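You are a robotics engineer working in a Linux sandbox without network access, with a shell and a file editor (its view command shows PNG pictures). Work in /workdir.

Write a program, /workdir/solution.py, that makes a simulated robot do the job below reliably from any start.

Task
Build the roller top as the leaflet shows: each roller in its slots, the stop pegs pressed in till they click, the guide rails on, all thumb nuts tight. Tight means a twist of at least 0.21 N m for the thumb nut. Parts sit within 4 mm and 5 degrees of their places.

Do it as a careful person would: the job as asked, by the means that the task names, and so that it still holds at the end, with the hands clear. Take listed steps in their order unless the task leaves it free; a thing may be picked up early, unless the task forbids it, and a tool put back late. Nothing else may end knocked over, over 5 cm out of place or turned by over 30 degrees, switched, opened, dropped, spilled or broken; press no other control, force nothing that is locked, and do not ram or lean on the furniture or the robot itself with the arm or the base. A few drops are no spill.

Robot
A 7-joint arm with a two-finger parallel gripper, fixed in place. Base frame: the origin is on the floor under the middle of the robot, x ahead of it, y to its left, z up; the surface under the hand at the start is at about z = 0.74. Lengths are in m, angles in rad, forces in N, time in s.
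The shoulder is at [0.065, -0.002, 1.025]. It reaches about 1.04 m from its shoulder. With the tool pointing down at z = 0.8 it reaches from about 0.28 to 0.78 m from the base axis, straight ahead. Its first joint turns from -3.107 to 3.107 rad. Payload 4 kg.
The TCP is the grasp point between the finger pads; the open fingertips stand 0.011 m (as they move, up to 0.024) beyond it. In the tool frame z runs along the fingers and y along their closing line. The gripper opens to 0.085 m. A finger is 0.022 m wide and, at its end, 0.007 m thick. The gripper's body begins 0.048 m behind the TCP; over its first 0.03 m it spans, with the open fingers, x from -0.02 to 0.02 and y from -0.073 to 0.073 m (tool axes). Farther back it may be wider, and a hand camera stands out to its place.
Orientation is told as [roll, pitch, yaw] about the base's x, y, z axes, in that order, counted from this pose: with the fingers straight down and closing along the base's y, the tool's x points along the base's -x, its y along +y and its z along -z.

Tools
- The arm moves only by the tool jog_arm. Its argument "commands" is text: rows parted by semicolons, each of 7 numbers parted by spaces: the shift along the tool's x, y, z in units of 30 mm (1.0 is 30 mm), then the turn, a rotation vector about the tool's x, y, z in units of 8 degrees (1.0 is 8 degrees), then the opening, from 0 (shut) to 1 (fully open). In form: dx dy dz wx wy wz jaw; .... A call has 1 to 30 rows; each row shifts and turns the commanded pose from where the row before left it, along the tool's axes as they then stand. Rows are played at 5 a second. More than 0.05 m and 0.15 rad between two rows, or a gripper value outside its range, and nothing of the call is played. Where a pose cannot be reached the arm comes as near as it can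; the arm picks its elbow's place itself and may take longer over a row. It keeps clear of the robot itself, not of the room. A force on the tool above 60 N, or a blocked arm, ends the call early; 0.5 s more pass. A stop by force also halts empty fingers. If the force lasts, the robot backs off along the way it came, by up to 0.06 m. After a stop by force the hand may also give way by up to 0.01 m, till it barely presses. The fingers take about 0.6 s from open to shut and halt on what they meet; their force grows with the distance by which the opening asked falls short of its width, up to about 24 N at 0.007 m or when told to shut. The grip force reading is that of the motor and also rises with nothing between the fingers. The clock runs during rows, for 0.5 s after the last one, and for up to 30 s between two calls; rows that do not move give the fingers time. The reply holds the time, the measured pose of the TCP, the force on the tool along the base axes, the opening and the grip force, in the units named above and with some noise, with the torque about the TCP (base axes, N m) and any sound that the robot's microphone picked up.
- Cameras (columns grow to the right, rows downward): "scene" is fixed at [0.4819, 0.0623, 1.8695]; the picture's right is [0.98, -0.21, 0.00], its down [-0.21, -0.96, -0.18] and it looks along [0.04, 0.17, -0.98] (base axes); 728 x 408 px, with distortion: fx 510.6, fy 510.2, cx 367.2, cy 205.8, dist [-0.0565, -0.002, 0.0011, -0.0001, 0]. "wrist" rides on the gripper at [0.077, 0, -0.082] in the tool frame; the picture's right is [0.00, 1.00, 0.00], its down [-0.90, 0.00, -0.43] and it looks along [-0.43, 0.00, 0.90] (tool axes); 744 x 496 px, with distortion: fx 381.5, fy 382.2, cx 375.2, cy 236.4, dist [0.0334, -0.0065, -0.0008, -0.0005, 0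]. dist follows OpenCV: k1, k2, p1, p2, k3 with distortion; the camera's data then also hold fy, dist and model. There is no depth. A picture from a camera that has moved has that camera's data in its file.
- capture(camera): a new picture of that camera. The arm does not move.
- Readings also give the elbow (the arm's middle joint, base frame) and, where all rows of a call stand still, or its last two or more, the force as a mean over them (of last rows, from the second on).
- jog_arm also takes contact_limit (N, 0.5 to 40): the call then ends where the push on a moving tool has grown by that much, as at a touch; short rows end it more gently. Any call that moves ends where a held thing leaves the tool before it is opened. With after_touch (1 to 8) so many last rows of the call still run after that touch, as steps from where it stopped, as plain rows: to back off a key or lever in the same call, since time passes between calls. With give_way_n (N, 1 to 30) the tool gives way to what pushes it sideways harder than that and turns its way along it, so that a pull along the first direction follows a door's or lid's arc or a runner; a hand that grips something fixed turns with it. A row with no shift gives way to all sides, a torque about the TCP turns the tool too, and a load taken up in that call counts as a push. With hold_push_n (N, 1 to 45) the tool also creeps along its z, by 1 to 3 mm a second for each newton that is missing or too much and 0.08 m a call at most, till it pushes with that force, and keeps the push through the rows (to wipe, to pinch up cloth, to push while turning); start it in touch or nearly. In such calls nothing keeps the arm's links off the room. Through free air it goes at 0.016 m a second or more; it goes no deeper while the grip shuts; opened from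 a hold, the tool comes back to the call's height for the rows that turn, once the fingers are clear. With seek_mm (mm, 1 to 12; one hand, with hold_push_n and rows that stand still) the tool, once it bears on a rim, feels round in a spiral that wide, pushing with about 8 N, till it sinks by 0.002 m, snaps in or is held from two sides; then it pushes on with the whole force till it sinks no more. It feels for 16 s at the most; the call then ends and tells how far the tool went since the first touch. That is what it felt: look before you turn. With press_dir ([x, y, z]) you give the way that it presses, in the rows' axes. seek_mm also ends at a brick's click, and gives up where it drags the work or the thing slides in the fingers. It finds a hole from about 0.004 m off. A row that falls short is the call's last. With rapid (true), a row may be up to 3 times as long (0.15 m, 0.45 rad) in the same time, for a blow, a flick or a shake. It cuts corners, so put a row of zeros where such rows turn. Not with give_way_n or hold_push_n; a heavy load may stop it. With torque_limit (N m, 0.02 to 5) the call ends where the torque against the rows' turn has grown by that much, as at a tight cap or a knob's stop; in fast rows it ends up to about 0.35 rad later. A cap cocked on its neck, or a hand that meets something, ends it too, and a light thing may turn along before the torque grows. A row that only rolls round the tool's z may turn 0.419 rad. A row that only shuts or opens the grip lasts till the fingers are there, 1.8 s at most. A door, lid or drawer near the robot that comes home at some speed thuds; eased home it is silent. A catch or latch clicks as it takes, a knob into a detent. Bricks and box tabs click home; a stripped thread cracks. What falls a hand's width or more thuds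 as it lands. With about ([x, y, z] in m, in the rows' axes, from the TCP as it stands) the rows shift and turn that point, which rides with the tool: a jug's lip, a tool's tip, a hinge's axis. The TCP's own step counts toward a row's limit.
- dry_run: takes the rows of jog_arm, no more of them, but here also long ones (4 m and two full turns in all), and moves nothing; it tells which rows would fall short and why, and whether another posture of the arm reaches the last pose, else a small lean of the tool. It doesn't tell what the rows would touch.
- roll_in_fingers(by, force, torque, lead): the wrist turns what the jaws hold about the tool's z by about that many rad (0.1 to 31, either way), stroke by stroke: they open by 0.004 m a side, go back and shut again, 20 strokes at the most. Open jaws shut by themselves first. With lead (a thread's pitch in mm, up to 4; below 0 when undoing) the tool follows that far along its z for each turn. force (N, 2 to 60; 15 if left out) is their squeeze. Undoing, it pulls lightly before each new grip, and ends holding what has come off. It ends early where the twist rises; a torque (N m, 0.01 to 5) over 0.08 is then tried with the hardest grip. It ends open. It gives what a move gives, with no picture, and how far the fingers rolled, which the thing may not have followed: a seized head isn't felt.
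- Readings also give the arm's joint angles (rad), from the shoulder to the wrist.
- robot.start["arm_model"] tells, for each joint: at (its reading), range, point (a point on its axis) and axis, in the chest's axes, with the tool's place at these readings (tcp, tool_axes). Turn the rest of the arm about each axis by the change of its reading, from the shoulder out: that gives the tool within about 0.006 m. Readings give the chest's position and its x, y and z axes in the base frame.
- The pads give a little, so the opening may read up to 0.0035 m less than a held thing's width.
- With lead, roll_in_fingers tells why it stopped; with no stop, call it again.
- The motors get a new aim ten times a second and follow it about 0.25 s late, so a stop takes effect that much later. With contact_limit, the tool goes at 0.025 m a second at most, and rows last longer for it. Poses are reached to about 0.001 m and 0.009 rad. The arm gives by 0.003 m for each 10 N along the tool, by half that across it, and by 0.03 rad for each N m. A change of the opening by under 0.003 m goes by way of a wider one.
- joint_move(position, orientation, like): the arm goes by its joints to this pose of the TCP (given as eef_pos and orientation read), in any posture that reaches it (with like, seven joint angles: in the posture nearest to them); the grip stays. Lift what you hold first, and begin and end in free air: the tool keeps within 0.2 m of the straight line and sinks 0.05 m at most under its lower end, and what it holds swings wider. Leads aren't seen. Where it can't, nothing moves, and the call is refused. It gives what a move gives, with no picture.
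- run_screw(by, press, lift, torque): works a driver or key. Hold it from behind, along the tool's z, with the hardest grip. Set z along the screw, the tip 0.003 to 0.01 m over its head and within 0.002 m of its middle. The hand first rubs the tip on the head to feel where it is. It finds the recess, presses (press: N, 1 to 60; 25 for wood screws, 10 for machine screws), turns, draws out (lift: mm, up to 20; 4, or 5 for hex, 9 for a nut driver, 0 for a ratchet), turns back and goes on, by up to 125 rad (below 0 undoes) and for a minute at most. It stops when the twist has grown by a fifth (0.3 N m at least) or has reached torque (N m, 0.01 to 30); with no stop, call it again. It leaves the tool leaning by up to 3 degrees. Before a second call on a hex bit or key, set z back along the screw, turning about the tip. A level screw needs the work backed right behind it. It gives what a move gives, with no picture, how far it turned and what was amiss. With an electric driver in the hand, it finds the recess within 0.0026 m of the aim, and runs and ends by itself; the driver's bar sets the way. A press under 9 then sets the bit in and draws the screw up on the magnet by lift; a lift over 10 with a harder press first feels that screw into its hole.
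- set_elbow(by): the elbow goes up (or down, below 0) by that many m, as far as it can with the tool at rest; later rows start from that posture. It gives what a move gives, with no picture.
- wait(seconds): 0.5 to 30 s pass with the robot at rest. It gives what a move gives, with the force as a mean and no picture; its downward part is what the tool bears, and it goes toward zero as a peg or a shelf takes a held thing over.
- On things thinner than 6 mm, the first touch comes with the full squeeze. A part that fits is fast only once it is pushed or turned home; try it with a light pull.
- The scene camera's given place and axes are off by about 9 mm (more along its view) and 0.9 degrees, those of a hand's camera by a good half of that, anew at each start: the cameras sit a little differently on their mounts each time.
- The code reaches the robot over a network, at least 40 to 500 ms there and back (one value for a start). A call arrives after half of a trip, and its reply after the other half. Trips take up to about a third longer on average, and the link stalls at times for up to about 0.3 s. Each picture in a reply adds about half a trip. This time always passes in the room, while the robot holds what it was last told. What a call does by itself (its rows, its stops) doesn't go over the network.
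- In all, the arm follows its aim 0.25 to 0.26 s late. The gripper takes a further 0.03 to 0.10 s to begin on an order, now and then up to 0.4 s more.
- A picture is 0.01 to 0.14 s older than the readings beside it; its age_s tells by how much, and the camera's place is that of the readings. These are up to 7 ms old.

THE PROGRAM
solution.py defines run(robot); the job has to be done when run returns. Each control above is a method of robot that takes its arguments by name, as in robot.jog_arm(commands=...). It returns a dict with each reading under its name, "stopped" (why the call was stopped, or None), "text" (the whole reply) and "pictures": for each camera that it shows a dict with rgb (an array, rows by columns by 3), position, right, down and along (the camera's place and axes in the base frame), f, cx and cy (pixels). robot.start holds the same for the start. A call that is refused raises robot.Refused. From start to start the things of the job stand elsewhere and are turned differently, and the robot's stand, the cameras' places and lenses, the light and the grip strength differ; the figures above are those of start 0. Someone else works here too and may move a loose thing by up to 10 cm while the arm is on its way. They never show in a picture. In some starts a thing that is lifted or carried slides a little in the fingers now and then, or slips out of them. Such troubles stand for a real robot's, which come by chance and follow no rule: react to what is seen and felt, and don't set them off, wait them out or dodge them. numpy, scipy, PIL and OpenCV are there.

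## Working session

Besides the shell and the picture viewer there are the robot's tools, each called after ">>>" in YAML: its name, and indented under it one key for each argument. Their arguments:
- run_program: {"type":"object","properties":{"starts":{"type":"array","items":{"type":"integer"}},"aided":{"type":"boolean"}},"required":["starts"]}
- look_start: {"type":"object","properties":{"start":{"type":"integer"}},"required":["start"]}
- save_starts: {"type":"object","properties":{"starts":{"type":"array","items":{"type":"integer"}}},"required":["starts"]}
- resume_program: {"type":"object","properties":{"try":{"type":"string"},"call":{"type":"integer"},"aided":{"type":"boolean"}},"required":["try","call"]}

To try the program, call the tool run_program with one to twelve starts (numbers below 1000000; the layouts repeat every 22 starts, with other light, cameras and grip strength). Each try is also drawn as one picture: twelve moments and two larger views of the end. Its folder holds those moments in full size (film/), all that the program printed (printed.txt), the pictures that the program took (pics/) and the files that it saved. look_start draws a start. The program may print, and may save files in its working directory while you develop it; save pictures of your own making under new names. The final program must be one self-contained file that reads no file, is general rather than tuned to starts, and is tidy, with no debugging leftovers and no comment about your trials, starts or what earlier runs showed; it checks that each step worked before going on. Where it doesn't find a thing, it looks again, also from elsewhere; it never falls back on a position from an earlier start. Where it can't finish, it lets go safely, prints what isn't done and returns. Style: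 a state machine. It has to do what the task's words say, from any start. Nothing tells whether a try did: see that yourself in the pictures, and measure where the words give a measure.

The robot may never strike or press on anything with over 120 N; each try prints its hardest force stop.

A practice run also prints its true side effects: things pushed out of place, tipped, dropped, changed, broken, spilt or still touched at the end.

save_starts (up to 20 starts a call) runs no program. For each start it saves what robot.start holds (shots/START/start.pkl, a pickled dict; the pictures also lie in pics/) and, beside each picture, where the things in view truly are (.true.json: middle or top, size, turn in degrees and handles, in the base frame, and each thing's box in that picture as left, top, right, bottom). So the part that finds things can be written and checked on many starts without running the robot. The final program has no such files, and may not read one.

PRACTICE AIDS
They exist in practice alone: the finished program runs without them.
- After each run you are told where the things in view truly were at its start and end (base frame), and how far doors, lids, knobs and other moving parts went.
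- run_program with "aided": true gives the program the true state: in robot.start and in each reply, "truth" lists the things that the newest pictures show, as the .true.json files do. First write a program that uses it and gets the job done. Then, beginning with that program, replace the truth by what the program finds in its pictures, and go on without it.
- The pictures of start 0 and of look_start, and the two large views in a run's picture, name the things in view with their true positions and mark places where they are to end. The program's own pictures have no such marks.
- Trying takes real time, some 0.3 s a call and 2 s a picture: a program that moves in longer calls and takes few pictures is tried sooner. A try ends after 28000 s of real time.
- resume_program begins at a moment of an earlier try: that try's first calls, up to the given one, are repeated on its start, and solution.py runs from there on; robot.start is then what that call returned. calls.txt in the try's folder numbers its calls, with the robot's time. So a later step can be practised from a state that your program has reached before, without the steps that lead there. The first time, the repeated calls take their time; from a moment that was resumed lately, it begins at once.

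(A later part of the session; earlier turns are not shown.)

```bash
cd /workdir && cat dev/p5_job.py | sed -n 1,330p
```

```text
# ------------------------------------------------------------------------- the state machine

CLEAR_Z = TABLE_Z + 0.20
MOST_TROUBLES, MOST_MISSES = 14, 4      # in a row; with one part in the hand
PEG_PUSH, LIFT_PULL = 30, 8
TIGHT = 0.27                    # N m, with a margin over the 0.21 that is asked
STROKE, STROKES = 2.2, 13
STUD_TURNS = 37                 # rad from a nut's first thread to the rail

# Overviews: azimuth from the frame, radius looked at, pitch of the tool, opening.
OVERVIEWS = ((0.7, 0.57, 0.38, 0.085), (0, 0.70, 0.6, 0.085), (0, 0.55, 0.35, 0.085), (-0.7, 0.57, 0.38, 0.085))
FURTHER_OVERVIEWS = ((-1.1, 0.42, 0.1, 0), (-0.35, 0.72, 0.65, 0), (-0.3, 0.38, 0.05, 0), (0.3, 0.38, 0.05, 0),
                     (0.35, 0.72, 0.65, 0), (1.1, 0.42, 0.1, 0), (1.0, 0.72, 0.65, 0), (-1.0, 0.72, 0.65, 0))
# Close views for the calibration: x on the frame, heading from its azimuth, pitch of the tool.
CLOSE_VIEWS = ((0.1, -1.2, 0.2), (-0.1, 0, 0), (0.1, 1.2, 0.2), (-0.1, 1.2, 0.5))
# Where to aim after a miss, along and across the seat.
RETRIES = 0.0015 * np.array([(0, 0), (0, 0), (1, 1), (-1, -1)])


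class State(enum.Enum):
    FIND_FRAME = enum.auto()
    CALIBRATE = enum.auto()
    SURVEY = enum.auto()
    CHOOSE = enum.auto()
    PICK = enum.auto()
    ALIGN = enum.auto()
    PLACE = enum.auto()
    PRESS = enum.auto()
    SCREW = enum.auto()
    TIGHTEN = enum.auto()
    INSPECT = enum.auto()
    RECOVER = enum.auto()
    SEARCH = enum.auto()
    SET_DOWN = enum.auto()
    FINISH = enum.auto()


def work_azimuth(picture):
    """The direction in which the scene camera sees the yellow rails."""
    view = View(picture, table_tint(picture))
    yellow, grid = from_above([view], "yellow", around(0, 0, TABLE_Z + RAIL_R), 0.8, 0.004)
    points = grid[(yellow > 0) & (np.linalg.norm(grid[..., :2] - SHOULDER[:2], axis=-1) < 0.8)]
    return azimuth_of(np.median(points, axis=0)) if len(points) > 40 else None


class Builder:
    """Each state is a method that does one step, checks it and returns the next state."""

    def __init__(self, robot):
        self.robot, self.arm = robot, Arm(robot)
        self.mount = inverse(self.arm.tool) @ camera_pose(robot.start["pictures"]["wrist"])
        self.calibrated, self.troubles, self.most_done = False, 0, 0
        self.tint = self.frame = self.job = None
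        self.wood = self.things = None          # maps of what else lies on the table
        self.lead = None                        # where a part may have got to
        self.seats, self.parts, self.leaflet = make_seats(), [], []
        self.doubted, self.shunned = [], []     # places that held no part; grasps that failed

    def run(self):
        state = State.FIND_FRAME
        while state is not State.FINISH:
            log('==', state.name, self.job and (self.job.part.kind.name, self.job.seat.name))  #D
            try:
                state = getattr(self, state.name.lower())()
            except (Trouble, self.robot.Refused) as trouble:
                print(f"{state.name}: {trouble}")
                log('TROUBLE', trouble)  #D
                self.troubles += 1
                state = State.RECOVER if self.troubles <= MOST_TROUBLES + 3 else State.FINISH
        self.finish()

    # What is known

    def target(self, seat):
        return self.frame @ seat.local

    def fixtures(self, but=None):
        """The frame, what is built into it and the leaflet, as solids."""
        parts = [seat.kind.solid(self.target(seat)) for seat in self.seats if seat.filled and seat is not but]
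        return frame_solids(self.frame) + parts + self.leaflet

    def accounted_for(self, kind):
        """The parts of a kind that are known to be in their seats or waiting, as solids."""
        return [kind.solid(self.target(seat)) for seat in self.seats if seat.filled and seat.kind is kind] + \
            [part.solid for part in self.parts if part.kind is kind]

    def built(self):
        return [(seat.kind, seat.local) for seat in self.seats if seat.fast]

    def load(self):
        return [self.job.part.kind.solid(self.arm.tool @ self.job.held)] if self.holding() else []

    def open_seats(self):
        """The seats of the leaflet's next step that still want their part."""
        waiting = [seat for seat in self.seats if not seat.fast]
        kind = min((seat.kind for seat in waiting), key=BUILD_ORDER.index, default=None)
        return [seat for seat in waiting if seat.kind is kind]

    def holding(self):
        return self.job is not None and self.arm.jaw == 0 and abs(self.arm.opening - self.job.part.kind.width) < 0.005

    def carry_height(self):
        return CARRY_Z + self.job.part.kind.half[2] + self.job.goal[2, 3] - self.target(self.job.seat)[2, 3]

    # Looking

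    def look(self):
        reply = self.robot.capture(camera="wrist")
        picture = reply["pictures"]["wrist"]
        view = View(picture, table_tint(picture) if self.tint is None else self.tint,
                    self.arm.tool, self.mount, self.arm.opening, 4 if self.calibrated else 20)
        keep(view, reply, self)  #D
        return view

    def overview(self, azimuth, radius, pitch, opening):
        self.arm.travel(viewpoint(around(azimuth, radius, TABLE_Z), 0.48, azimuth, pitch), CLEAR_Z, opening)
        return self.look()

    def look_round(self, point, distance):
        """Three close views of a point, from different sides."""
        views, pitch = [], 0.1 if distance > 0.25 else -0.1
        sides = (-1.4, 0, 1.4) if polar(self.arm.tool)[3] < 0 else (1.4, 0, -1.4)
        for heading in sides:
            goal = viewpoint(point, distance, azimuth_of(point) + heading,
                             0.65 if heading == 0 and radius_of(point) > 0.68 else pitch)
            self.arm.travel(self.arm.cleared(goal), CARRY_Z + 0.05, FULL_OPENING)
            views.append(self.look())
        return views

    def follow_frame(self, views):
        """Measures the frame anew near where it was. Tells whether it is still there."""
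        frame = track_frame(views, self.frame, self.load(), self.built())
        self.frame = self.frame if frame is None else frame
        return frame is not None

    def frame_lost(self):
        print("The roller frame is not where it was.")
        self.troubles += 1
        return State.FIND_FRAME if self.troubles <= MOST_TROUBLES else State.RECOVER

    def follow_part(self, first):
        """Measures the part that is to be picked anew, near where it was, and moves the grasp along."""
        view, part = self.look(), self.job.part
        play = (0.012, 0.008, 0.004 * (part.kind is not RAIL), 0, 0, 0.06) if part.kind.long else \
            (0.008, 0.008, 0.001, 0, 0, 0.15 * (part.quarters == 1))
        result = fit([view], part.kind, part.place, play, axes=part.level[:3, :3])
        if part.kind is RAIL and first and not part.quarters:
            slid = slide_to_holes([view], result.place)
            result = Fit(part.place) if slid is None else fit([view], RAIL, slid, (0.004, 0.002, 0, 0, 0, 0.01))
        log('part', result.support, result.found, between(part.place, result.place) * 1e3, near(part.kind, result.place))  #D
        if result.support < 0.35 or result.found < 20:
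            raise Trouble(f"the {part.kind.name} is not where it was")
        self.job.grasp = result.place @ inverse(part.place) @ self.job.grasp
        part.place = result.place

    def follow_held(self, view):
        """Measures how the part sits in the hand, in case it has slid."""
        job, kind, axes = self.job, self.job.part.kind, view.tool[:3, :3]
        narrow = (0.003, 0.001, 0.001, 0.01, 0.02, 0.015)
        wide = (0.008, 0.002, 0.006, 0.02, 0.05, 0.03) if kind is NUT else (0.015, 0.002, 0.010, 0.02, 0.2, 0.03)
        guess = view.tool @ job.held
        holed = slide_to_holes([view], guess, 0.03) if kind is RAIL else None
        kept = fit([view], kind, guess, narrow, axes=axes, search=False)
        slid = fit([view], kind, guess if holed is None else holed, wide, axes=axes)
        best = slid if slid.found > 1.1 * kept.found + 4 else kept
        for f in (kept, slid):  #D
            log('held', f is best, f.support, f.found, between(job.held, inverse(view.tool) @ f.place) * 1e3, near(kind, f.place))  #D
        if best.found < 15:
            raise Trouble(f"the {kind.name} is not seen in the hand")
        job.held = inverse(view.tool) @ best.place

    # The states

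    def find_frame(self):
        if self.frame is not None:
            guess = azimuth_of(self.frame[:3, 3])
        else:
            guess = work_azimuth(self.robot.start["pictures"]["scene"]) or azimuth_of(self.arm.tool[:3, 3])
        for offset in (0, 0.35, -0.35, -0.8, 0.8, 1.3, -1.3):
            view = self.overview(guess + offset, 0.57, 0.38, self.arm.jaw if self.holding() else FULL_OPENING)
            frame = find_frame([view], around(guess + offset, 0.57, TABLE_Z), 0.45, self.load(), self.built())
            if frame is not None:
                self.frame = frame
                if self.calibrated:
                    return State.ALIGN if self.holding() else State.SURVEY
                self.tint = plate_tint(view, frame)
                return State.CALIBRATE
        raise Trouble("the roller frame is not to be seen")

    def calibrate(self):
        views, places = [], []
        azimuth = azimuth_of(self.frame[:3, 3])
        for x, heading, pitch in CLOSE_VIEWS:
            goal = viewpoint(carry(self.frame, (x, 0, 0.02)), 0.19, azimuth + heading, pitch)
            self.arm.travel(goal, TABLE_Z + 0.13, FULL_OPENING)
            view = self.look()
            first = places[-1] if places else self.frame
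            guesses = [first, self.frame] + [shifted(first, by) for by in corners(-np.full(3, 0.01), np.full(3, 0.01))]
            for guess in guesses:
                result = fit([view], FRAME, guess, (0.014, 0.014, 0.01, 0.015, 0.015, 0.03))
                log('cal', result.support, result.found)  #D
                if result.support > 0.62:
                    views.append(view)
                    places.append(result.place)
                    break
        if len(views) < 3:
            raise Trouble("the roller frame is not where it was")
        mount, frame = calibrate(views, places, self.mount)
        check = fit(views, FRAME, frame, np.zeros(6), search=False)
        log('calibrated', check.support, between(self.mount, mount) * 1e3, frame[:3, 3], yaw_of(frame))  #D
        if check.support < 0.6:
            raise Trouble("the pictures of the roller frame do not agree")
        self.mount, self.frame, self.calibrated = mount, on_table(frame), True
        return State.SURVEY

    def survey(self):
        azimuth = azimuth_of(self.frame[:3, 3])
        order = OVERVIEWS if azimuth_of(self.arm.tool[:3, 3]) > azimuth else OVERVIEWS[::-1]
        views = [self.overview(azimuth + offset, *rest) for offset, *rest in order]
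        if not self.follow_frame(views):
            return self.frame_lost()
        self.leaflet = self.leaflet or find_leaflet(views, self.frame)
        self.arm.keep_off = self.leaflet or behind(self.frame)
        wanted = {kind: sum(seat.kind is kind and not seat.filled for seat in self.seats) for kind in BUILD_ORDER}
        found = {kind: [] for kind in BUILD_ORDER}

        def unsure(kind):
            return sum(part.merit > SURE for part in found[kind]) < wanted[kind]

        for offset, *rest in FURTHER_OVERVIEWS + ((None,),):
            for kind in BUILD_ORDER:
                if unsure(kind):
                    found[kind] = find_parts(views, kind, wanted[kind], self.frame, self.fixtures(), self.doubted)
            log('found', [len(found[kind]) for kind in BUILD_ORDER], list(wanted.values()), len(self.leaflet))  #D
            if offset is None or not any(map(unsure, BUILD_ORDER)):
                break
            views.append(self.overview(azimuth + offset, *rest))
        self.parts, centre = sum(found.values(), []), self.frame[:3, 3]
        self.wood, self.things = Clutter(views, centre, "wood", 0), Clutter(views, centre, "thing", -0.15, self.parts)
        for kind in {seat.kind for seat in self.open_seats() if len(found[seat.kind]) < wanted[seat.kind]}:
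            known = self.accounted_for(kind) + [NUT.solid(place) for place in self.doubted]
            stray = find_stray(views, kind, centre, 0.66, self.frame, self.fixtures(), known)
            if stray is not None:
                self.lead = stray.place
                return State.SEARCH
        return State.CHOOSE

    def search(self):
        """Looks closely for a part that went astray. It may turn out to be in its seat."""
        seats, lead, self.lead = self.open_seats(), self.lead, None
        kind, views = seats[0].kind, []
        for distance, radius in ((0.3, 0.17), (0.26 if kind.long else 0.2, 0.03)):
            views += self.look_round(np.r_[lead[:2, 3], np.clip(lead[2, 3], TABLE_Z + 0.02, TABLE_Z + 0.05)], distance)
            self.follow_frame(views)
            part = find_stray(views, kind, lead[:3, 3], radius, self.frame, self.fixtures(), self.accounted_for(kind))
            if part is None:
                self.doubted.append(lead)
                raise Trouble(f"no {kind.name} is found there")
            log('stray', part.place[:3, 3], part.quarters, part.place[2, 2], near(kind, part.place))  #D
            if kind.long and apart(part.place, lead) < 0.06:
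                break
            lead = part.place
        for seat in seats:
            if not part.quarters and seat.holds(inverse(self.frame) @ part.place):
                self.job, seat.filled, seat.checked = Job(part, seat), True, kind is not NUT or seat.screwed > 0
                if kind is not NUT:
                    return self.seat_done()
                self.arm.travel(self.over_nut(0) @ pose(-0.04 * Z), CARRY_Z + 0.035, NUT.width + 0.014)
                return State.SCREW
        self.parts.append(part)
        return State.CHOOSE

    def job_for(self, part, seats):
        """A job that takes the part to a seat, or else to a rest from which that is easier; or None."""
        fixed, others = self.fixtures(), [other.solid for other in self.parts if other is not part]
        beside = [solid for solid in fixed + others if solid.distance(part.place[:3, 3]) < 0.25]
        beside += [self.wood] * (part.kind not in ROLLERS)
        job = None if part.quarters else plan(part, seats, self.frame, beside, fixed, self.shunned)
        if job is None and part.stray:
            solids = fixed + others + [self.things, self.wood]
            job = plan(part, rests(part, self.frame, solids), self.frame, beside, solids, self.shunned)
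        return job

    def choose(self):
        seats = self.open_seats()
        if not seats:
            return State.FINISH
        kind = seats[0].kind
        parts = [part for part in self.parts if part.kind is kind]
        if len(parts) < len(seats):
            raise Trouble(f"a {kind.name} is missing")
        if kind is RAIL:    # a rail that is built on next to the waiting one would be in the hand's way
            seats = [max(seats, key=lambda seat: sum(apart(self.target(seat), part.place) for part in parts))]
        jobs = []
        for part in sorted(parts, key=lambda part: (not part.stray, -radius_of(part.place[:3, 3]))):
            jobs.append(self.job_for(part, seats))
            if jobs[-1] and part.stray and over_frame(self.frame, part.place, 0.02):
                jobs = jobs[-1:]
                break
            if jobs[-1] and kind is not RAIL and jobs[-1].cost < 7:
                break
        self.job = min(filter(None, jobs), key=lambda job: job.cost, default=None)
        if self.job is None:
            self.doubted += [part.place for part in parts]
            raise Trouble(f"no {kind.name} is found within reach")
        log('job', kind.name, self.job.seat.name, self.job.cost, polar(self.job.grasp), self.job.opening, polar(self.job.goal), self.job.held[:3, 3])  #D
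        return State.PICK

    def pick(self):
        arm, job, kind = self.arm, self.job, self.job.part.kind
        self.parts.remove(job.part)
        to_hole = max(RAIL_GRIP_OFFSET + job.held[0, 3], 0) * (kind is RAIL and not job.part.quarters)
        arm.travel(job.grasp @ pose((to_hole, 0, -0.08)), CARRY_Z + 0.035, job.opening)
        self.follow_part(first=True)
        arm.move(job.grasp @ pose(-0.032 * Z), step=0.02, rest=2)
        self.follow_part(first=False)
        hover = job.grasp @ pose(-0.032 * Z)
        if np.linalg.norm(between(arm.aim, hover) * (1, 1, 1, 0.1, 0.1, 0.1)) > 0.0005:
            arm.settle(hover)
        if arm.feel(job.grasp[:3, 3] - arm.aim[:3, 3], 6) and (inverse(job.grasp) @ arm.tool)[2, 3] < -0.002:
            self.shunned.append(job.grasp)
            raise Trouble(f"the fingers met something on their way to the {kind.name}")
        job.held = in_hand(arm.tool, job.part)
        arm.grip(0)
        if not self.holding():
            self.shunned.append(job.grasp)
            raise Trouble(f"the fingers did not close on the {kind.name}")
        job.lifted = True
```

```bash
cd /workdir && cat dev/p5_job.py | sed -n 330,570p
```

```text
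        job.lifted = True
        arm.burden = carry(job.held, skin(-np.array(kind.half), kind.half, 0.03))
        if not (arm.lift(0.035, LIFT_PULL) and self.holding()):
            raise Trouble(f"the {kind.name} did not come up with the hand")
        return State.ALIGN if job.seat in self.seats else State.SET_DOWN

    def align(self):
        arm, job, kind = self.arm, self.job, self.job.part.kind
        job.aim_at(self.target(job.seat))
        aside = 0 if kind.long else -0.04 * unit(job.goal[:3, 0] * (1, 1, 0))
        if kind is RAIL:
            aside = 0.5 * (self.frame - self.target(job.seat))[:3, 3] * (1, 1, 0)
        height = self.carry_height()
        arm.travel(within_reach(shifted(job.goal, aside + Z * (height - job.goal[2, 3]))), height)
        view = self.look()
        self.follow_held(view)
        if not self.follow_frame([view]):
            return self.frame_lost()
        job.aim_at(self.target(job.seat))
        return State.PLACE

    def gap(self):
        """How high the held part is over its seat, where the fingers hold it."""
        held = self.job.held
        gripped = X * (-held[:3, 3] @ held[:3, 0]) * self.job.part.kind.long
        return carry(self.arm.tool @ held, gripped)[2] - self.target(self.job.seat)[2, 3]

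    def place(self):
        arm, job, kind = self.arm, self.job, self.job.part.kind
        goal = shifted(job.goal, self.target(job.seat)[:3, :2] @ RETRIES[job.misses])
        arm.move(within_reach(shifted(goal, Z * (self.carry_height() - goal[2, 3]))), step=0.02, rest=0)
        if arm.feel(goal[:3, 3] + Z * (kind.entry + 0.013) - arm.aim[:3, 3], 8):
            raise Trouble(f"something is in the way over {job.seat.name}")
        arm.settle(shifted(goal, Z * (kind.entry + 0.004)))
        touched = arm.feel(-Z * (kind.entry + 0.012), 3.5, 0.003)
        log('gap', touched, self.gap() * 1e3)  #D
        if not (touched and self.work_home()):
            raise Trouble(f"the {kind.name} did not go into {job.seat.name}")
        if kind is PEG:
            return State.PRESS
        self.let_go()
        job.seat.filled, job.seat.screwed = True, 0.0
        return State.SCREW if kind is NUT else self.seat_done()

    def is_home(self):
        """Tells whether the held part is down in its seat. A nut shows it by not giving way sideways."""
        arm, job, kind = self.arm, self.job, self.job.part.kind
        aside = (inverse(self.target(job.seat)) @ arm.tool @ job.held)[1, 3]
        if not self.holding() or self.gap() > kind.home or abs(aside) > 0.008:
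            return False
        if kind is not NUT:
            return True
        start = arm.tool
        arm.move(shifted(start, 0.001 * Z), rest=0)
        arm.feel(0.0045 * start[:3, 1], 5, 0.002)
        on_stud = apart(start, arm.tool) < 0.0022
        log('on stud', on_stud, between(start, arm.tool) * 1e3)  #D
        arm.move(start, rest=0)
        return on_stud

    def work_home(self):
        """Works a part that bears on a rim down: by a nudge, in a spiral, and a rail also by swinging it."""
        arm, kind = self.arm, self.job.part.kind
        for _ in range(3 if kind.long else 1):
            if self.is_home():
                return True
            before = self.gap()
            if kind.long and before < 0.02:
                arm.feel(-Z * (before + 0.008), 6, 0.002)
                log('pushed', self.gap() * 1e3)  #D
            if not kind.long or (kind is RAIL and self.gap() > 0.008):
                arm.bear_down([arm.aim] * 2, 5, seek_mm=3)
                log('sought', self.gap() * 1e3, arm.stopped, arm.reply.get('the tool went since the first touch'))  #D
            if kind is RAIL and not self.is_home():
                holes = carry(arm.tool @ self.job.held, [STUD_X * X, -STUD_X * X])
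                near = min(holes, key=lambda hole: np.linalg.norm(hole - arm.tool[:3, 3]))
                swing = 0.02 * np.sin(np.linspace(0, 2 * np.pi, 13))
                arm.bear_down([turned(arm.aim, angle * Z, near) for angle in swing], 6)
                log('swung', self.gap() * 1e3)  #D
            if self.gap() > before - 0.0015:
                break
        return self.is_home()

    def let_go(self):
        kind = self.job.part.kind
        self.arm.grip(kind.width + (0.005 if kind in ROLLERS else 0.014))
        self.arm.burden = self.arm.burden[:0]
        if kind is not NUT:
            self.back_off()

    def back_off(self):
        self.arm.move(self.arm.aim @ pose(-0.035 * Z), step=0.012, rest=0)

    def seat_done(self):
        kind = self.job.seat.kind
        self.job.seat.filled = self.job.seat.fast = True
        self.job = None
        done = sum(seat.fast for seat in self.seats)
        if done > self.most_done:
            self.most_done, self.troubles = done, 0
        return State.CHOOSE if any(seat.kind is kind for seat in self.open_seats()) else State.INSPECT

    def press(self):
        arm = self.arm
        arm.heard = ""
        arm.feel(-Z * (self.gap() + 0.014), PEG_PUSH, 0.001)
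        log('pressed', arm.heard, self.gap() * 1e3)  #D
        arm.move(arm.tool)
        if "snap" not in arm.heard:
            raise Trouble("the stop peg did not click")
        self.let_go()
        return self.seat_done()

    def over_nut(self, twist):
        """The hand round the nut, as upright as the arm can reach, and rolled about its own axis."""
        stud = self.target(self.job.seat)[:3, 3]
        for lean in np.arange(0, 0.26, 0.02):
            floor = stud[2] - NUT_HALF + 0.002 + 0.029 * np.sin(lean)
            tool = lowered(stud + 0.004 * Z, tool_axes(azimuth_of(stud), lean), floor)
            if posture(tool)[0] < REACH:
                break
        return tool @ pose(axes=turn(Z * -twist))

    def regrip(self, twist, jaw):
        """Opens, rolls back to that twist and shuts on the nut again."""
        arm, wide = self.arm, NUT.width + 0.010
        rows = [(arm.aim, wide)] * 2 + arm.rolling(polar(arm.tool)[3] - twist, wide, 0.41)
        arm.run(rows + [(rows[-1][0], wide), (rows[-1][0], jaw)], 0)
        arm.aim = rows[-1][0]
        if abs(arm.opening - NUT.width) > 0.003:
            raise Trouble("the thumb nut is not on its stud")

    def screw(self):
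        arm, seat = self.arm, self.job.seat
        arm.settle(self.over_nut(polar(arm.tool)[3]))
        for _ in range(STROKES):
            self.regrip(STROKE, NUT.width - 0.004)
            step = 0.41 if seat.screwed < STUD_TURNS - 6 else 0.2
            free = arm.play(arm.rolling(2 * STROKE, arm.jaw, step), torque_limit=0.1)
            seat.screwed += STROKE - polar(arm.tool)[3]
            log('stroke', seat.screwed, free)  #D
            if not free and seat.screwed > STUD_TURNS - 8:
                return State.TIGHTEN
        raise Trouble("the thumb nut does not run down its stud")

    def tighten(self):
        """Turns with the full grip till the twist is there, then on till the pads slip on the nut."""
        arm = self.arm
        for _ in range(8):
            self.regrip(0.6, 0)
            if arm.play(arm.rolling(1.2, 0, 0.1), torque_limit=TIGHT):
                continue
            self.regrip(0.6, 0)
            arm.play(arm.rolling(1.2, 0, 0.1), torque_limit=2.5 * TIGHT)
            log('TIGHT', arm.reply['wrist_torque'], arm.reply['grasp_force'], arm.stopped)  #D
            if arm.stopped or arm.reply["wrist_torque"][2] > 0.1:
                arm.grip(NUT.width + 0.010)
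                self.back_off()
                return self.seat_done()
        raise Trouble("the thumb nut does not come tight")

    def inspect(self):
        azimuth, views = azimuth_of(self.frame[:3, 3]), []
        for x in sorted((-0.09, 0.09), key=lambda x: apart(self.frame @ pose(x * X), self.arm.tool)):
            self.arm.travel(viewpoint(carry(self.frame, (x, 0, 0.03)), 0.25, azimuth, 0.3), CARRY_Z + 0.05, FULL_OPENING)
            views.append(self.look())
        if not self.follow_frame(views):
            return self.frame_lost()
        step = max((seat.kind for seat in self.seats if seat.filled), key=BUILD_ORDER.index)
        for seat in self.seats:
            if seat.kind is step and not seat.checked and not self.sits(seat, views):
                seat.filled = seat.fast = False
                self.lead = self.target(seat)
                raise Trouble(f"the {step.name} does not sit in {seat.name}")
        return State.CHOOSE

    def sits(self, seat, views):
        """Tells whether the pictures show the seat's part in its place."""
        kind, target = seat.kind, self.target(seat)
        result = fit(views, kind, target, (0.004, 0.003, 0.002, 0, 0.02, 0.03 * kind.long), self.fixtures(but=seat))
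        log('seat', seat.name, result.support, result.found, between(target, result.place) * 1e3)  #D
        return result.support > 0.52 and result.found >= 20 and np.linalg.norm(between(target, result.place)[:3]) < 0.0045

    def recover(self):
        """Frees the hand. A part that is still held is tried again or put back, any other is looked for."""
        arm, job, given_up = self.arm, self.job, self.troubles > MOST_TROUBLES
        arm.come_to_rest()
        if job is not None:
            last_seen = arm.tool @ job.held if job.lifted else job.part.place
            carried, job.seat.filled = self.holding() and not job.seat.filled, False
            if carried and arm.lift(np.clip(self.carry_height() - arm.aim[2, 3], 0.005, 0.04), LIFT_PULL):
                job.misses += 1
                if job.seat in self.seats and job.misses < MOST_MISSES and not given_up:
                    return State.ALIGN
                job.goal = job.grasp @ in_hand(job.grasp, job.part) @ inverse(job.held)
                return State.SET_DOWN
            arm.grip(max(arm.opening, job.part.kind.width) + 0.008)
            arm.burden, self.job, self.lead = arm.burden[:0], None, last_seen
        self.back_off()
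        if given_up:
            return State.FINISH
        if self.lead is not None:
            return State.SEARCH
        return State.SURVEY if self.calibrated else State.FIND_FRAME

    def set_down(self):
        """Lays the held part on its rest, or back where it came from."""
        arm, job = self.arm, self.job
        arm.travel(shifted(job.goal, 0.03 * Z), CARRY_Z + 0.035)
        if not arm.feel(-0.042 * Z, 3, 0.003):
            raise Trouble(f"the {job.part.kind.name} found no rest")
        log('set down', between(job.goal, arm.tool) * 1e3)  #D
        self.lead, self.troubles = arm.tool @ job.held, self.troubles + 1
        room = 0.008
        arm.move(shifted(arm.tool, room / 2 * arm.tool[2, 1] * arm.tool[:3, 1]), jaw=arm.opening + room, rest=2)
        arm.burden, self.job = arm.burden[:0], None
        self.back_off()
        return State.SEARCH if self.troubles <= MOST_TROUBLES else State.FINISH

    def finish(self):
        arm = self.arm
        try:
            if self.holding():
                arm.feel(Z * (TABLE_Z - arm.tool[2, 3]), 3)
                arm.grip(arm.opening + 0.008)
            arm.move(within_reach(shifted(arm.aim, Z * max(CLEAR_Z - arm.aim[2, 3], 0))))
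        except (Trouble, self.robot.Refused) as trouble:
            print(f"FINISH: {trouble}")
        undone = [f"the {seat.kind.name} for {seat.name}" for seat in self.seats if not seat.fast]
        print("Not done: " + ", ".join(undone) if undone else "The roller top is built.")


def run(robot):
    Builder(robot).run()
```

```bash
cd /workdir && cat dev/p4_plan.py; grep -A22 "223.1 time_s" runs/022_start221/log.txt | cut -c1-600; grep -A16 "225.0 time_s" runs/022_start221/log.txt | cut -c1-600
```

```text
# ---------------------------------------------------------------------------------- planning

RAIL_GRIP_OFFSET = 0.056    # brings a hole of the held rail into the picture
RAIL_TIPPING = 0.95         # a rail that is let go at this roll comes down on its next face
HEADINGS = np.linspace(0, 2 * np.pi, 24, endpoint=False)


@dataclass(eq=False)
class Seat:
    name: str
    kind: Kind
    local: np.ndarray           # where its part belongs, on the frame
    toll: float = 0.0           # what a plan pays for choosing it
    filled: bool = False
    fast: bool = False
    checked: bool = False
    screwed: float = 0.0        # how far its nut has been turned

    def holds(self, local):
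        """Tells whether a part at that pose on the frame is in this seat. A nut may be anywhere on its thread."""
        off = inverse(self.local) @ local
        axis = off[:3, 0] - X * np.sign(off[0, 0]) if self.kind.long else off[:3, 2] - Z
        return np.linalg.norm(off[:2, 3]) < 0.004 and off[2, 3] < (NUT.home if self.kind is NUT else 0.004) and \
            np.linalg.norm(axis) < (0.004 / self.kind.half[0] if self.kind.long else 0.3)


def make_seats():
    seats = [Seat(f"slot {k + 1}", BRAKE if k in BRAKE_SLOTS else PLAIN,
                  pose((x, 0, SLOT_FLOOR + ROLLER_PIN_R), turn(Z * np.pi / 2))) for k, x in enumerate(SLOT_X)]
    for side, s in (("left", 1), ("right", -1)):
        seats.append(Seat(f"the {side} hole", PEG, pose((HOLE_X, s * HOLE_Y, PEG_SEAT_Z))))
        seats.append(Seat(f"the {side} wall", RAIL, pose((0, s * STUD_Y, WALL_TOP + RAIL_R))))
        seats += [Seat(f"the {end} {side} stud", NUT, pose((x, s * STUD_Y, WALL_TOP + 2 * RAIL_R + NUT_HALF)))
                  for end, x in (("front", STUD_X), ("rear", -STUD_X))]
    return seats


def rests(part, frame, solids):
    """Free places on the table, as seats, where a part lies a quarter turn nearer its proper way up, or as it did."""
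    kind, spots = part.kind, []
    yaws = np.pi / 2 + HEADINGS[:12 if kind.long else 1:2]
    for offset, radius, yaw in itertools.product(np.linspace(-1.3, 1.3, 27), (0.42, 0.48, 0.54, 0.6), yaws):
        azimuth = azimuth_of(frame[:3, 3]) + offset
        spot = pose(around(azimuth, radius, TABLE_Z), turn(Z * (azimuth + yaw)))
        footprint = carry(spot, np.linspace(-X, X, 15) * kind.half[0])
        room = min(solid.distance(footprint).min() for solid in solids)
        spots.append((ramp(room, 0.1, 0.03) + 10 * ramp(room, 0.03, 0) + 0.3 * apart(spot, part.place), spot))
    chosen, seats = [], []
    for toll, spot in sorted(spots, key=lambda spot: spot[0]):
        if len(chosen) == 5 or any(apart(spot, other) < 0.08 for other in chosen):
            continue
        chosen.append(spot)
        for turns, sign in itertools.product(range(1 + (part.quarters > 0)), (-1, 1)):
            axes = turn(sign * (X * RAIL_TIPPING * turns if kind.long else Y * np.pi / 2 * (part.quarters - turns)))
            local = inverse(frame) @ spot @ pose(Z * (np.abs(axes[2]) @ kind.half + 0.003), axes)
            seats.append(Seat("the table", kind, local, toll + 5 * (turns == 0 and part.quarters > 0)))
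    return seats


def strain(tool):
    """How awkward it is for the arm to work at this pose and a little above it."""
    stretch, lean, bend, aside = posture(tool)
    tilt = np.arccos(np.clip(-tool[2, 2], -1, 1))
    if tilt > MOST_TILT or stretch < NEAREST:
        return np.inf
    highest, twist = posture(shifted(tool, 0.035 * Z))[0], abs(polar(tool)[3])
    bend += 0.8 * aside
    if max(stretch, highest) > REACH or twist > MOST_TWIST - 0.8 * aside * (tilt > STEEP) or bend < -0.3:
        return np.inf
    return 0.05 * twist + 0.6 * ramp(twist, 2.1, MOST_TWIST) + ramp(bend, 0.45, 0.0) + 5 * ramp(bend, 0.0, -0.3) + \
        ramp(lean, 0.35, 0.1) + 0.2 * ramp(highest, REACH - 0.015, REACH) + 2 * ramp(tilt, STEEP, MOST_TILT)


def crowding(tool, opening, solids):
    """How near the hand comes to things and to the table. The fingertips count twice."""
    local = hand_points(round(opening, 3))
    points, tips = carry(tool, local), local[:, 2] > TIP - 0.006
    if points[:, 2].min() < TABLE_Z + 0.0005:
        return np.inf
    gaps = np.array([solid.distance(points) for solid in solids] + [np.ones(len(points))])
    gaps = np.r_[gaps.min(1), gaps[:, tips].min(1), points[local[:, 2] < -0.04, 2].min() - TABLE_Z - 0.005]
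    return (ramp(gaps, 0.010, 0.0) ** 2 + 600 * np.maximum(0.001 - gaps, 0)).sum()


def droop(axes, opening):
    """How far the lowest corner of a fingertip hangs under the middle between the tips."""
    return PAD_HALF * abs(axes[2, 0]) + (opening / 2 + 0.0075) * abs(axes[2, 1])


def lowered(point, axes, floor):
    """The pose with the tool's axis through the point and the middle between the fingertips at floor."""
    return pose(point + ((floor - point[2]) / axes[2, 2] - TIP) * axes[:, 2], axes)


def grasps(part):
    """Yields the ways to take hold of a part: (cost, pose of the tool, opening on the way down)."""
    kind, level, low = part.kind, part.level, part.kind.low
    middle = carry(inverse(level) @ part.place, Z * {PEG: 0.011, NUT: 0.0015}.get(kind, 0))
    sides, offsets, rooms = (0, np.pi), {0: 0}, (0.018, 0.010, 0.006)[:2 + part.stray]
    rolls = np.linspace(-0.24, 0.24, 5) if kind is RAIL and part.stray else [0]
    lifts, per_pitch = (0, 0.004, 0.008) if part.stray else [0], 3
    if kind in ROLLERS:
        pitches, rolls, per_pitch = (-0.2, 0, 0.15, 0.3, 0.45, 0.6, 0.75), np.linspace(-0.24, 0.24, 7), 1.5
        offsets = {0: 0, -0.018: 0.4, -0.034: 1.2, **({0.025: 1.0} if part.stray else {})}
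    elif kind is RAIL and part.quarters:
        pitches, offsets, lifts, low = [0], {0: 0, -0.035: 0.5, 0.035: 0.5, -0.07: 1.5, 0.07: 1.5}, [0], -0.004
    elif kind is RAIL:
        pitches, rooms, lifts = (0, 0.1, 0.2, 0.3), (0.018, 0.010, 0.006), (0, 0.004)
        offsets = {RAIL_GRIP_OFFSET: 0, 0.07: 0.8, 0.03: 0.8, 0: 1.0, **({0.1: 2.5} if part.stray else {})}
    elif part.quarters:
        pitches, per_pitch, sides = np.linspace(-0.75, 1.05, 13), 0, sides if part.quarters == 1 else HEADINGS[::2]
        offsets, lifts = {0: 0, -0.005: 0.3, 0.005: 0.3, -0.01: 0.6, 0.01: 0.6}, (0, 0.003)
        low = kind.half[0 if part.quarters == 1 else 2] - 0.0015
    else:
        pitches, sides = (-0.2, 0, 0.1, 0.2, 0.3, 0.4, 0.5, 0.6), HEADINGS
    for side, pitch, roll in itertools.product(sides, pitches, rolls):
        axes, ahead = tool_axes(side, pitch, roll), turn(Z * side) @ X
        for along, room, lift in itertools.product(offsets, rooms, lifts):
            opening = kind.width + room
            tool = lowered(middle + along * ahead, axes, lift - low + droop(axes, opening))
            across, _, deep = carry(inverse(tool), middle)
            if kind.long or (abs(across) < PAD_HALF - 0.003 and deep < TIP - 0.002 * (part.quarters > 0) + 0.003):
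                cost = per_pitch * abs(pitch) + 14 * abs(roll) + offsets[along] + 40 * (0.018 - room) + 200 * lift
                yield cost + 2 * ramp(deep, TIP - 0.006, TIP) * (part.quarters > 0), level @ tool, opening


def in_hand(tool, part):
    """The part's pose in the tool frame, once the closing pads have squared it up."""
    held = inverse(tool) @ part.place
    if part.kind.long:
        x = unit(held[:3, 0] * (1, 0, 1))
        x *= np.sign(x[0])
    else:
        x = np.cross(-Y, unit(held[:3, 2] * (1, 0, 1)))
    return pose(held[:3, 3] * (1, 0, 1), np.c_[x, -Y, np.cross(x, -Y)])


def placings(kind, held, target, solids):
    """The poses of the tool that bring the held part onto the target, as (cost, pose)."""
    found = []
    for angle in (0, np.pi) if kind.long or abs(target[2, 2]) < 0.5 else HEADINGS:
        tool = turned(target, Z * angle, target[:3, 3]) @ inverse(held)
        cost = strain(shifted(tool, Z * max(kind.entry - 0.02, 0)))
        if cost < np.inf:
            found.append((cost + 0.3 * crowding(tool, kind.width + 0.003, solids), tool))
    return found


def nearest_placing(kind, options, tool):
    """The best of the placings, given that the part has to be swung there from the tool's pose."""
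    twist = polar(tool)[3]
    weight = 0.5 if kind is RAIL else 0.1
    return min(((cost + weight * abs(polar(goal)[3] - twist), goal) for cost, goal in options),
               key=lambda option: option[0], default=(np.inf, None))


@dataclass
class Job:
    """One part on its way to one seat."""
    part: Part
    seat: Seat
    grasp: np.ndarray = None    # the tool's pose as it takes the part
    opening: float = 0.0
    held: np.ndarray = None     # the part's pose in the tool frame
    goal: np.ndarray = None     # the tool's pose with the part in the seat
    cost: float = 0.0
    misses: int = 0
    lifted: bool = False

    def aim_at(self, target):
        """Sets the goal so that the part, as it is held, comes onto the target."""
        angle = yaw_of(inverse(target) @ self.goal @ self.held)
        if self.part.kind.long:
            angle = np.pi * round(angle / np.pi)
        self.goal = target @ pose(axes=turn(Z * angle)) @ inverse(self.held)


def plan(part, seats, frame, near_part, near_seat, shunned):
    """The best grasp of a part and seat for it, far seats first, or None if the arm can reach none."""
    ways = sorted(((cost + strain(tool), tool, opening) for cost, tool, opening in grasps(part)), key=lambda w: w[0])
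    best, known = None, {}
    for cost, tool, opening in ways:
        bound = best.cost if best else 20.0
        if cost >= bound:
            break
        cost += crowding(tool, opening, near_part)
        cost += 3 * sum(np.linalg.norm(between(tool, other) * (1, 1, 1, 0.05, 0.05, 0.05)) < 0.012 for other in shunned)
        held = in_hand(tool, part)
        for seat in seats:
            if cost + seat.toll >= bound:
                continue
            key = (seat, (np.round(held * 500) + 0.0).tobytes())
            if key not in known:
                known[key] = placings(part.kind, held, frame @ seat.local, near_seat)
            more, goal = nearest_placing(part.kind, known[key], tool)
            more += seat.toll + FARTHEST - radius_of(carry(frame, seat.local[:3, 3]))
            if cost + more < bound:
                best = Job(part, seat, tool, opening, held, goal, cost + more)
                bound = best.cost
    return best
 223.1 time_s: 223.1
eef_pos: [0.301, -0.585, 0.8552]
orientation: [-0.244, -0.206, 2.498]
ft_force: [-0.7, -0.6, 0.2]
wrist_torque: [0.07, 0.0, 0.01]
opening: 0.0462
grasp_force: 0.1
joint angles: [-1.23, 1.379, -0.129, 0.058, 0.024, 2.007, 0.524]
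elbow: [0.1916, -0.3893, 1.1069]
out of reach, approached as far as the arm can: row 17 (row 17: joint 4, 6 at its end (1 is at the shoulder); short by 0.018 m and 0.0 rad)
joints allow a turn about the tool's z of: [3.491, -2.443]
chest position: [0.0001, 0.0001, 1.0247]
chest axes: [[1.0, 0.0, 0.0], [0.0, 1.0, 0.0], [0.0, 0.0, 1.0]]
 223.1 TROUBLE the arm did not get there
 223.1 == RECOVER (brake roller slot 4)
 224.2       .  [0.3007 -0.5852 0.8557] e [-0.3 -0.2 0.5 -0.4 -2.20 -0.2] F [-0 -0.2 0] T [0.02 0 0.01] o 0.054 0  
 225.0       .  [0.3007 -0.5851 0.8556] e [-0.8 10.80 -32.80 -0.4 -2.20 -0.2] F [0 0.1 -0.2] T [0 0 0.03] o 0.054 0.1  
 225.0 time_s: 225.0
eef_pos: [0.3007, -0.5851, 0.8556]
orientation: [-0.245, -0.204, 2.498]
ft_force: [0.0, 0.1, -0.2]
wrist_torque: [0.0, 0.0, 0.03]
opening: 0.054
 225.0 time_s: 225.0
eef_pos: [0.3007, -0.5851, 0.8556]
orientation: [-0.245, -0.204, 2.498]
ft_force: [0.0, 0.1, -0.2]
wrist_torque: [0.0, 0.0, 0.03]
opening: 0.054
grasp_force: 0.1
joint angles: [-1.23, 1.377, -0.129, 0.058, 0.024, 2.007, 0.524]
elbow: [0.1928, -0.3911, 1.1053]
out of reach, approached as far as the arm can: row 1 (row 1: joint 4, 6 at its end (1 is at the shoulder); short by 0.012 m and 0.0 rad)
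joints allow a turn about the tool's z of: [3.491, -2.443]
chest position: [0.0001, 0.0001, 1.0247]
chest axes: [[1.0, 0.0, 0.0], [0.0, 1.0, 0.0], [0.0, 0.0, 1.0]]
 225.0 TROUBLE the arm did not get there
 225.0 == RECOVER None
 225.8       .  [0.3007 -0.5851 0.8556] e [-0.4 10.90 -33.30 0 0 0] F [0.4 0.7 -0.4] T [-0.01 -0.04 -0.02] o 0.054 0.2  
 225.8 time_s: 225.8
```

```bash
cd /workdir && sed -n 372,572p dev/p1_head.py
```

```text
        along, u, v = np.eye(3)[[i, j, k]]
        if (a * eye[j] > half[j]) != (b * eye[k] > half[k]):
            middle = a * half[j] * u + b * half[k] * v
            edges.append(line(middle - half[i] * along, middle + half[i] * along,
                              (70, 6, 2)[i], -unit(a * u + b * v)))
    return np.vstack(edges)


def teeth(gap):
    return zip(np.r_[-FRAME_HALF, SLOT_X + gap], np.r_[SLOT_X - gap, FRAME_HALF])


def frame_solids(place, slotted=False):
    solids = [block(place, (BAR_X, -WALL_IN, 0), (FRAME_HALF, WALL_IN, BAR_TOP)),
              block(place, (-FRAME_HALF, -WALL_IN, 0), (FRAME_HALF, WALL_IN, PLATE_TOP))]
    for s in (-1, 1):
        spans = [(-FRAME_HALF, FRAME_HALF, SLOT_FLOOR if slotted else WALL_TOP)]
        if slotted:
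            spans += [(a, b, WALL_TOP - 0.003) for a, b in teeth(SLOT_HALF)]
            spans += [(a, b, WALL_TOP) for a, b in teeth(SLOT_MOUTH)]
        else:
            solids += [Solid(place @ pose((x, s * STUD_Y, STUD_TOP / 2)), (0.003, 0.003, STUD_TOP / 2))
                       for x in (-STUD_X, STUD_X)]
        solids += [block(place, (a, s * WALL_IN, 0), (b, s * WALL_OUT, top)) for a, b, top in spans]
    return solids


def fixed_frame_edges():
    edges = [line((x, -0.06, z), (x, 0.06, z), 16)
             for x, z in ((BAR_X, BAR_TOP), (FRAME_HALF, BAR_TOP), (-FRAME_HALF, PLATE_TOP))]
    for s in (-1, 1):
        edges.append(ring(np.array([HOLE_X, s * HOLE_Y, BAR_TOP]), HOLE_R, 14))
        edges.append(line((-FRAME_HALF, s * WALL_OUT, PLATE_TOP), (FRAME_HALF, s * WALL_OUT, PLATE_TOP), 16))
        for a, b in teeth(SLOT_MOUTH):
            edges.append(line((a, s * WALL_IN, WALL_TOP), (b, s * WALL_IN, WALL_TOP), 5))
            edges.append(line((a, s * WALL_OUT, WALL_TOP), (b, s * WALL_OUT, WALL_TOP), 3))
            edges += [line((x, s * WALL_IN, WALL_TOP), (x, s * WALL_OUT, WALL_TOP),
                           4 if abs(x) == FRAME_HALF else 2) for x in (a, b)]
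        for x, y in itertools.product(SLOT_X, (s * WALL_IN, s * WALL_OUT)):
            edges.append(line((x - SLOT_HALF, y, SLOT_FLOOR), (x + SLOT_HALF, y, SLOT_FLOOR), 1))
            edges += [line((x + d, y, SLOT_FLOOR + 0.001), (x + d, y, WALL_TOP - 0.005), 2)
                      for d in (-SLOT_HALF, SLOT_HALF)]
    return np.vstack(edges)


FRAME_EDGES = fixed_frame_edges()
FRAME_BODY = frame_solids(pose(), slotted=True)


def in_sight(edges, eye, solids):
    hidden = np.zeros(len(edges), bool)
    for solid in solids:
        hidden |= solid.hides(edges[:, :3], eye)
    return edges[~hidden]


def frame_edges(eye):
    studs = [flanks(eye, Z, STUD_R, WALL_TOP + 0.002, STUD_TOP - 0.001, 5, np.array([x, y, 0]))
             for x in (-STUD_X, STUD_X) for y in (-STUD_Y, STUD_Y)]
    return in_sight(np.vstack([FRAME_EDGES] + studs), eye, FRAME_BODY)


@dataclass(frozen=True)
class Kind:
    name: str
    edges: object
    colour: str
    half: tuple             # of the box around it
    width: float = 0.0      # between the fingers
    rest: float = 0.0       # height of its middle where it waits
    low: float = 0.0        # how far under its middle the fingertips may reach
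    entry: float = 0.0      # how far over its seat it first meets the frame
    home: float = 0.0       # how far over its seat it may come to rest when it is set down

    @property
    def long(self):
        return self.half[0] > 0.05

    def solid(self, place):
        return Solid(place, self.half, 0.0 if self is RAIL else 0.7 * min(self.half))


ROLLER_BOX = (ROLLER_CAP, ROLLER_R, ROLLER_R)
FRAME = Kind("roller frame", frame_edges, "thing", (FRAME_HALF, WALL_OUT, WALL_TOP))
BRAKE = Kind("brake roller", roller_edges, "blue", ROLLER_BOX, 0.028, RACK_Z, 0.012, 0.014, 0.003)
PLAIN = Kind("plain roller", roller_edges, "grey", ROLLER_BOX, 0.028, RACK_Z, 0.012, 0.014, 0.003)
PEG = Kind("stop peg", peg_edges, "red", (PEG_R, PEG_R, PEG_HALF), 0.020, PEG_HALF, 0.001, 0.015, 0.0135)
RAIL = Kind("guide rail", rail_edges, "yellow", (RAIL_HALF, RAIL_R, RAIL_R), 0.016, RAIL_R, 0.003, 0.027, 0.003)
NUT = Kind("thumb nut", nut_edges, "dark", (NUT_R, NUT_R, NUT_HALF), 0.028, NUT_HALF, 0.006, 0.011, 0.009)
ROLLERS = (BRAKE, PLAIN)
BUILD_ORDER = (BRAKE, PLAIN, PEG, RAIL, NUT)
# What tells a part's lower end from its upper one.
FEET = {PEG: Kind("pin", pin_edges, "thing", PEG.half), NUT: Kind("hub", hub_edges, "thing", NUT.half)}


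# ----------------------------------------------------------------------------------- fitting

PROFILE_STEP = 0.5
SCATTER = np.random.default_rng(0).uniform(-1, 1, (4000, 6))


@dataclass
class Fit:
    place: np.ndarray
    support: float = 0.0    # share of the edge samples in sight that found an edge
    found: int = 0          # how many did
    tried: int = 0          # how many were in sight

    @property
    def evidence(self):
        return self.found - 0.5 * self.tried


@dataclass
class Profiles:
    """Edge strength across the model's edges in one view, and how the edges move with the pose."""
    points: np.ndarray
    slope: np.ndarray
    offsets: np.ndarray
    strength: np.ndarray
    trust: float = 1.0

    def rows(self, about, axes):
        return np.hstack([self.slope @ axes, np.cross(self.points - about, self.slope) @ axes])

    def peaks(self):
        """The offset of the likeliest edge for each sample, and whether there is one."""
        s = self.strength
        crest = (s[:, 1:-1] >= s[:, :-2]) & (s[:, 1:-1] > s[:, 2:])
        near = np.exp(-0.5 * (self.offsets[1:-1] / self.offsets[-1]) ** 2)
        k = (crest * s[:, 1:-1] * near).argmax(1) + 1
        before, peak, after = (s[np.arange(len(s)), k + d] for d in (-1, 0, 1))
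        fine = np.clip(0.5 * (before - after) / np.minimum(before - 2 * peak + after, -1e-6), -0.5, 0.5)
        return self.offsets[k] + fine * PROFILE_STEP, crest.any(1) & (peak > 0.03)


def profiles(view, kind, place, solids, span):
    edges = kind.edges(carry(inverse(place), view.eye))
    axes = place[:3, :3]
    edges = np.hstack([carry(place, edges[:, :3]), edges[:, 3:6] @ axes.T, edges[:, 6:] @ axes.T])
    edges = in_sight(edges, view.eye, solids)
    pixels = view.project(edges[:, :3])
    inside = (pixels > 4).all(1) & (pixels < view.size - 5).all(1)
    inside[inside] = view.open[pixels[inside, 1].astype(int), pixels[inside, 0].astype(int)] > 0
    if inside.sum() < 4:
        return None
    points, pixels, edges = edges[inside, :3], pixels[inside], edges[inside]
    motion = np.stack([view.project(points + 1e-4 * e) - pixels for e in (X, Y, Z)], -1) / 1e-4
    along = unit(np.einsum("nij,nj->ni", motion, edges[:, 3:6]))
    across = np.c_[-along[:, 1], along[:, 0]]
    across *= np.where(np.einsum("ni,nij,nj->n", across, motion, edges[:, 6:]) > 0, -1, 1)[:, None]
    count = int(span / PROFILE_STEP) + 5
    offsets = np.arange(-count, count + 1) * PROFILE_STEP
    track = pixels[:, None] + offsets[None, :, None] * across[:, None]
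    rgb = sum(view.read(view.rgb, track + d * along[:, None], cv2.INTER_CUBIC) for d in (-1, 0, 1)) / 3
    step = np.linalg.norm(rgb[:, 5:-3] - rgb[:, 3:-5], axis=2)
    strength = step / (np.linalg.norm(rgb, axis=2).mean(1, keepdims=True) + 60)
    if kind.colour != "thing":
        colour = view.read(view.colour(kind.colour), track)
        weight = ramp(colour[:, :-8] - colour[:, 8:], 0.05, 0.4)
        if kind is PLAIN:       # it may lie against the frame, which is as grey
            weight = np.maximum(weight, 0.5 * colour[:, :-8])
        if kind is NUT:         # its top may shine grey, and the frame's floor is as dark
            weight = np.maximum(weight, 0.7 * np.maximum(colour, view.read(view.colour("grey"), track))[:, :-8])
        if kind is RAIL:        # its holes are yellow inside, but dark
            weight = np.maximum(weight, ramp(rgb[:, :-8, 0] / (rgb[:, 8:, 0] + 5), 1.5, 2.0))
        strength *= weight
    strength *= view.read(view.open, track[:, 4:-4]) > 0.9
    return Profiles(points, np.einsum("ni,nij->nj", across, motion), offsets[4:-4], strength)


def nudged(place, change, axes):
    return shifted(turned(place, axes @ change[3:], place[:3, 3]), axes @ change[:3])


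def robust_step(rows, offsets, prior, pull, scale=2.0):
    """Least squares for rows @ step = offsets that discounts outliers and keeps near pull."""
    step = np.zeros(rows.shape[1])
    for _ in range(6):
        weight = 1 / (1 + ((offsets - rows @ step) / scale) ** 2)
        normal = (rows.T * weight) @ rows + np.diag(prior ** -2.0)
        step = np.linalg.solve(normal, (rows.T * weight) @ offsets + pull / prior ** 2)
        scale = max(0.6, scale * 0.7)
    return step


def all_profiles(view, kind, place, solids, span, built):
    """The profiles of a model and of the parts built into it, which are given as (kind, local pose)."""
    bodies = [k.solid(place @ local) for k, local in built]
    taken = [profiles(view, kind, place, [*solids, *bodies], span)]
    for (k, local), own in zip(built, bodies):
        others = [body for body in bodies if body is not own]
        taken.append(profiles(view, k, place @ local, [*solids, *others, *frame_solids(place)], span))
        if taken[-1] is not None:
            taken[-1].trust = 0.4       # they have some play in their seats
    return [p for p in taken if p is not None]


def vote(views, kind, place, solids, play, axes, built):
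    """The change of pose within play that brings the most edge samples onto edges."""
    changes = np.vstack([np.zeros(6), SCATTER * play])
```

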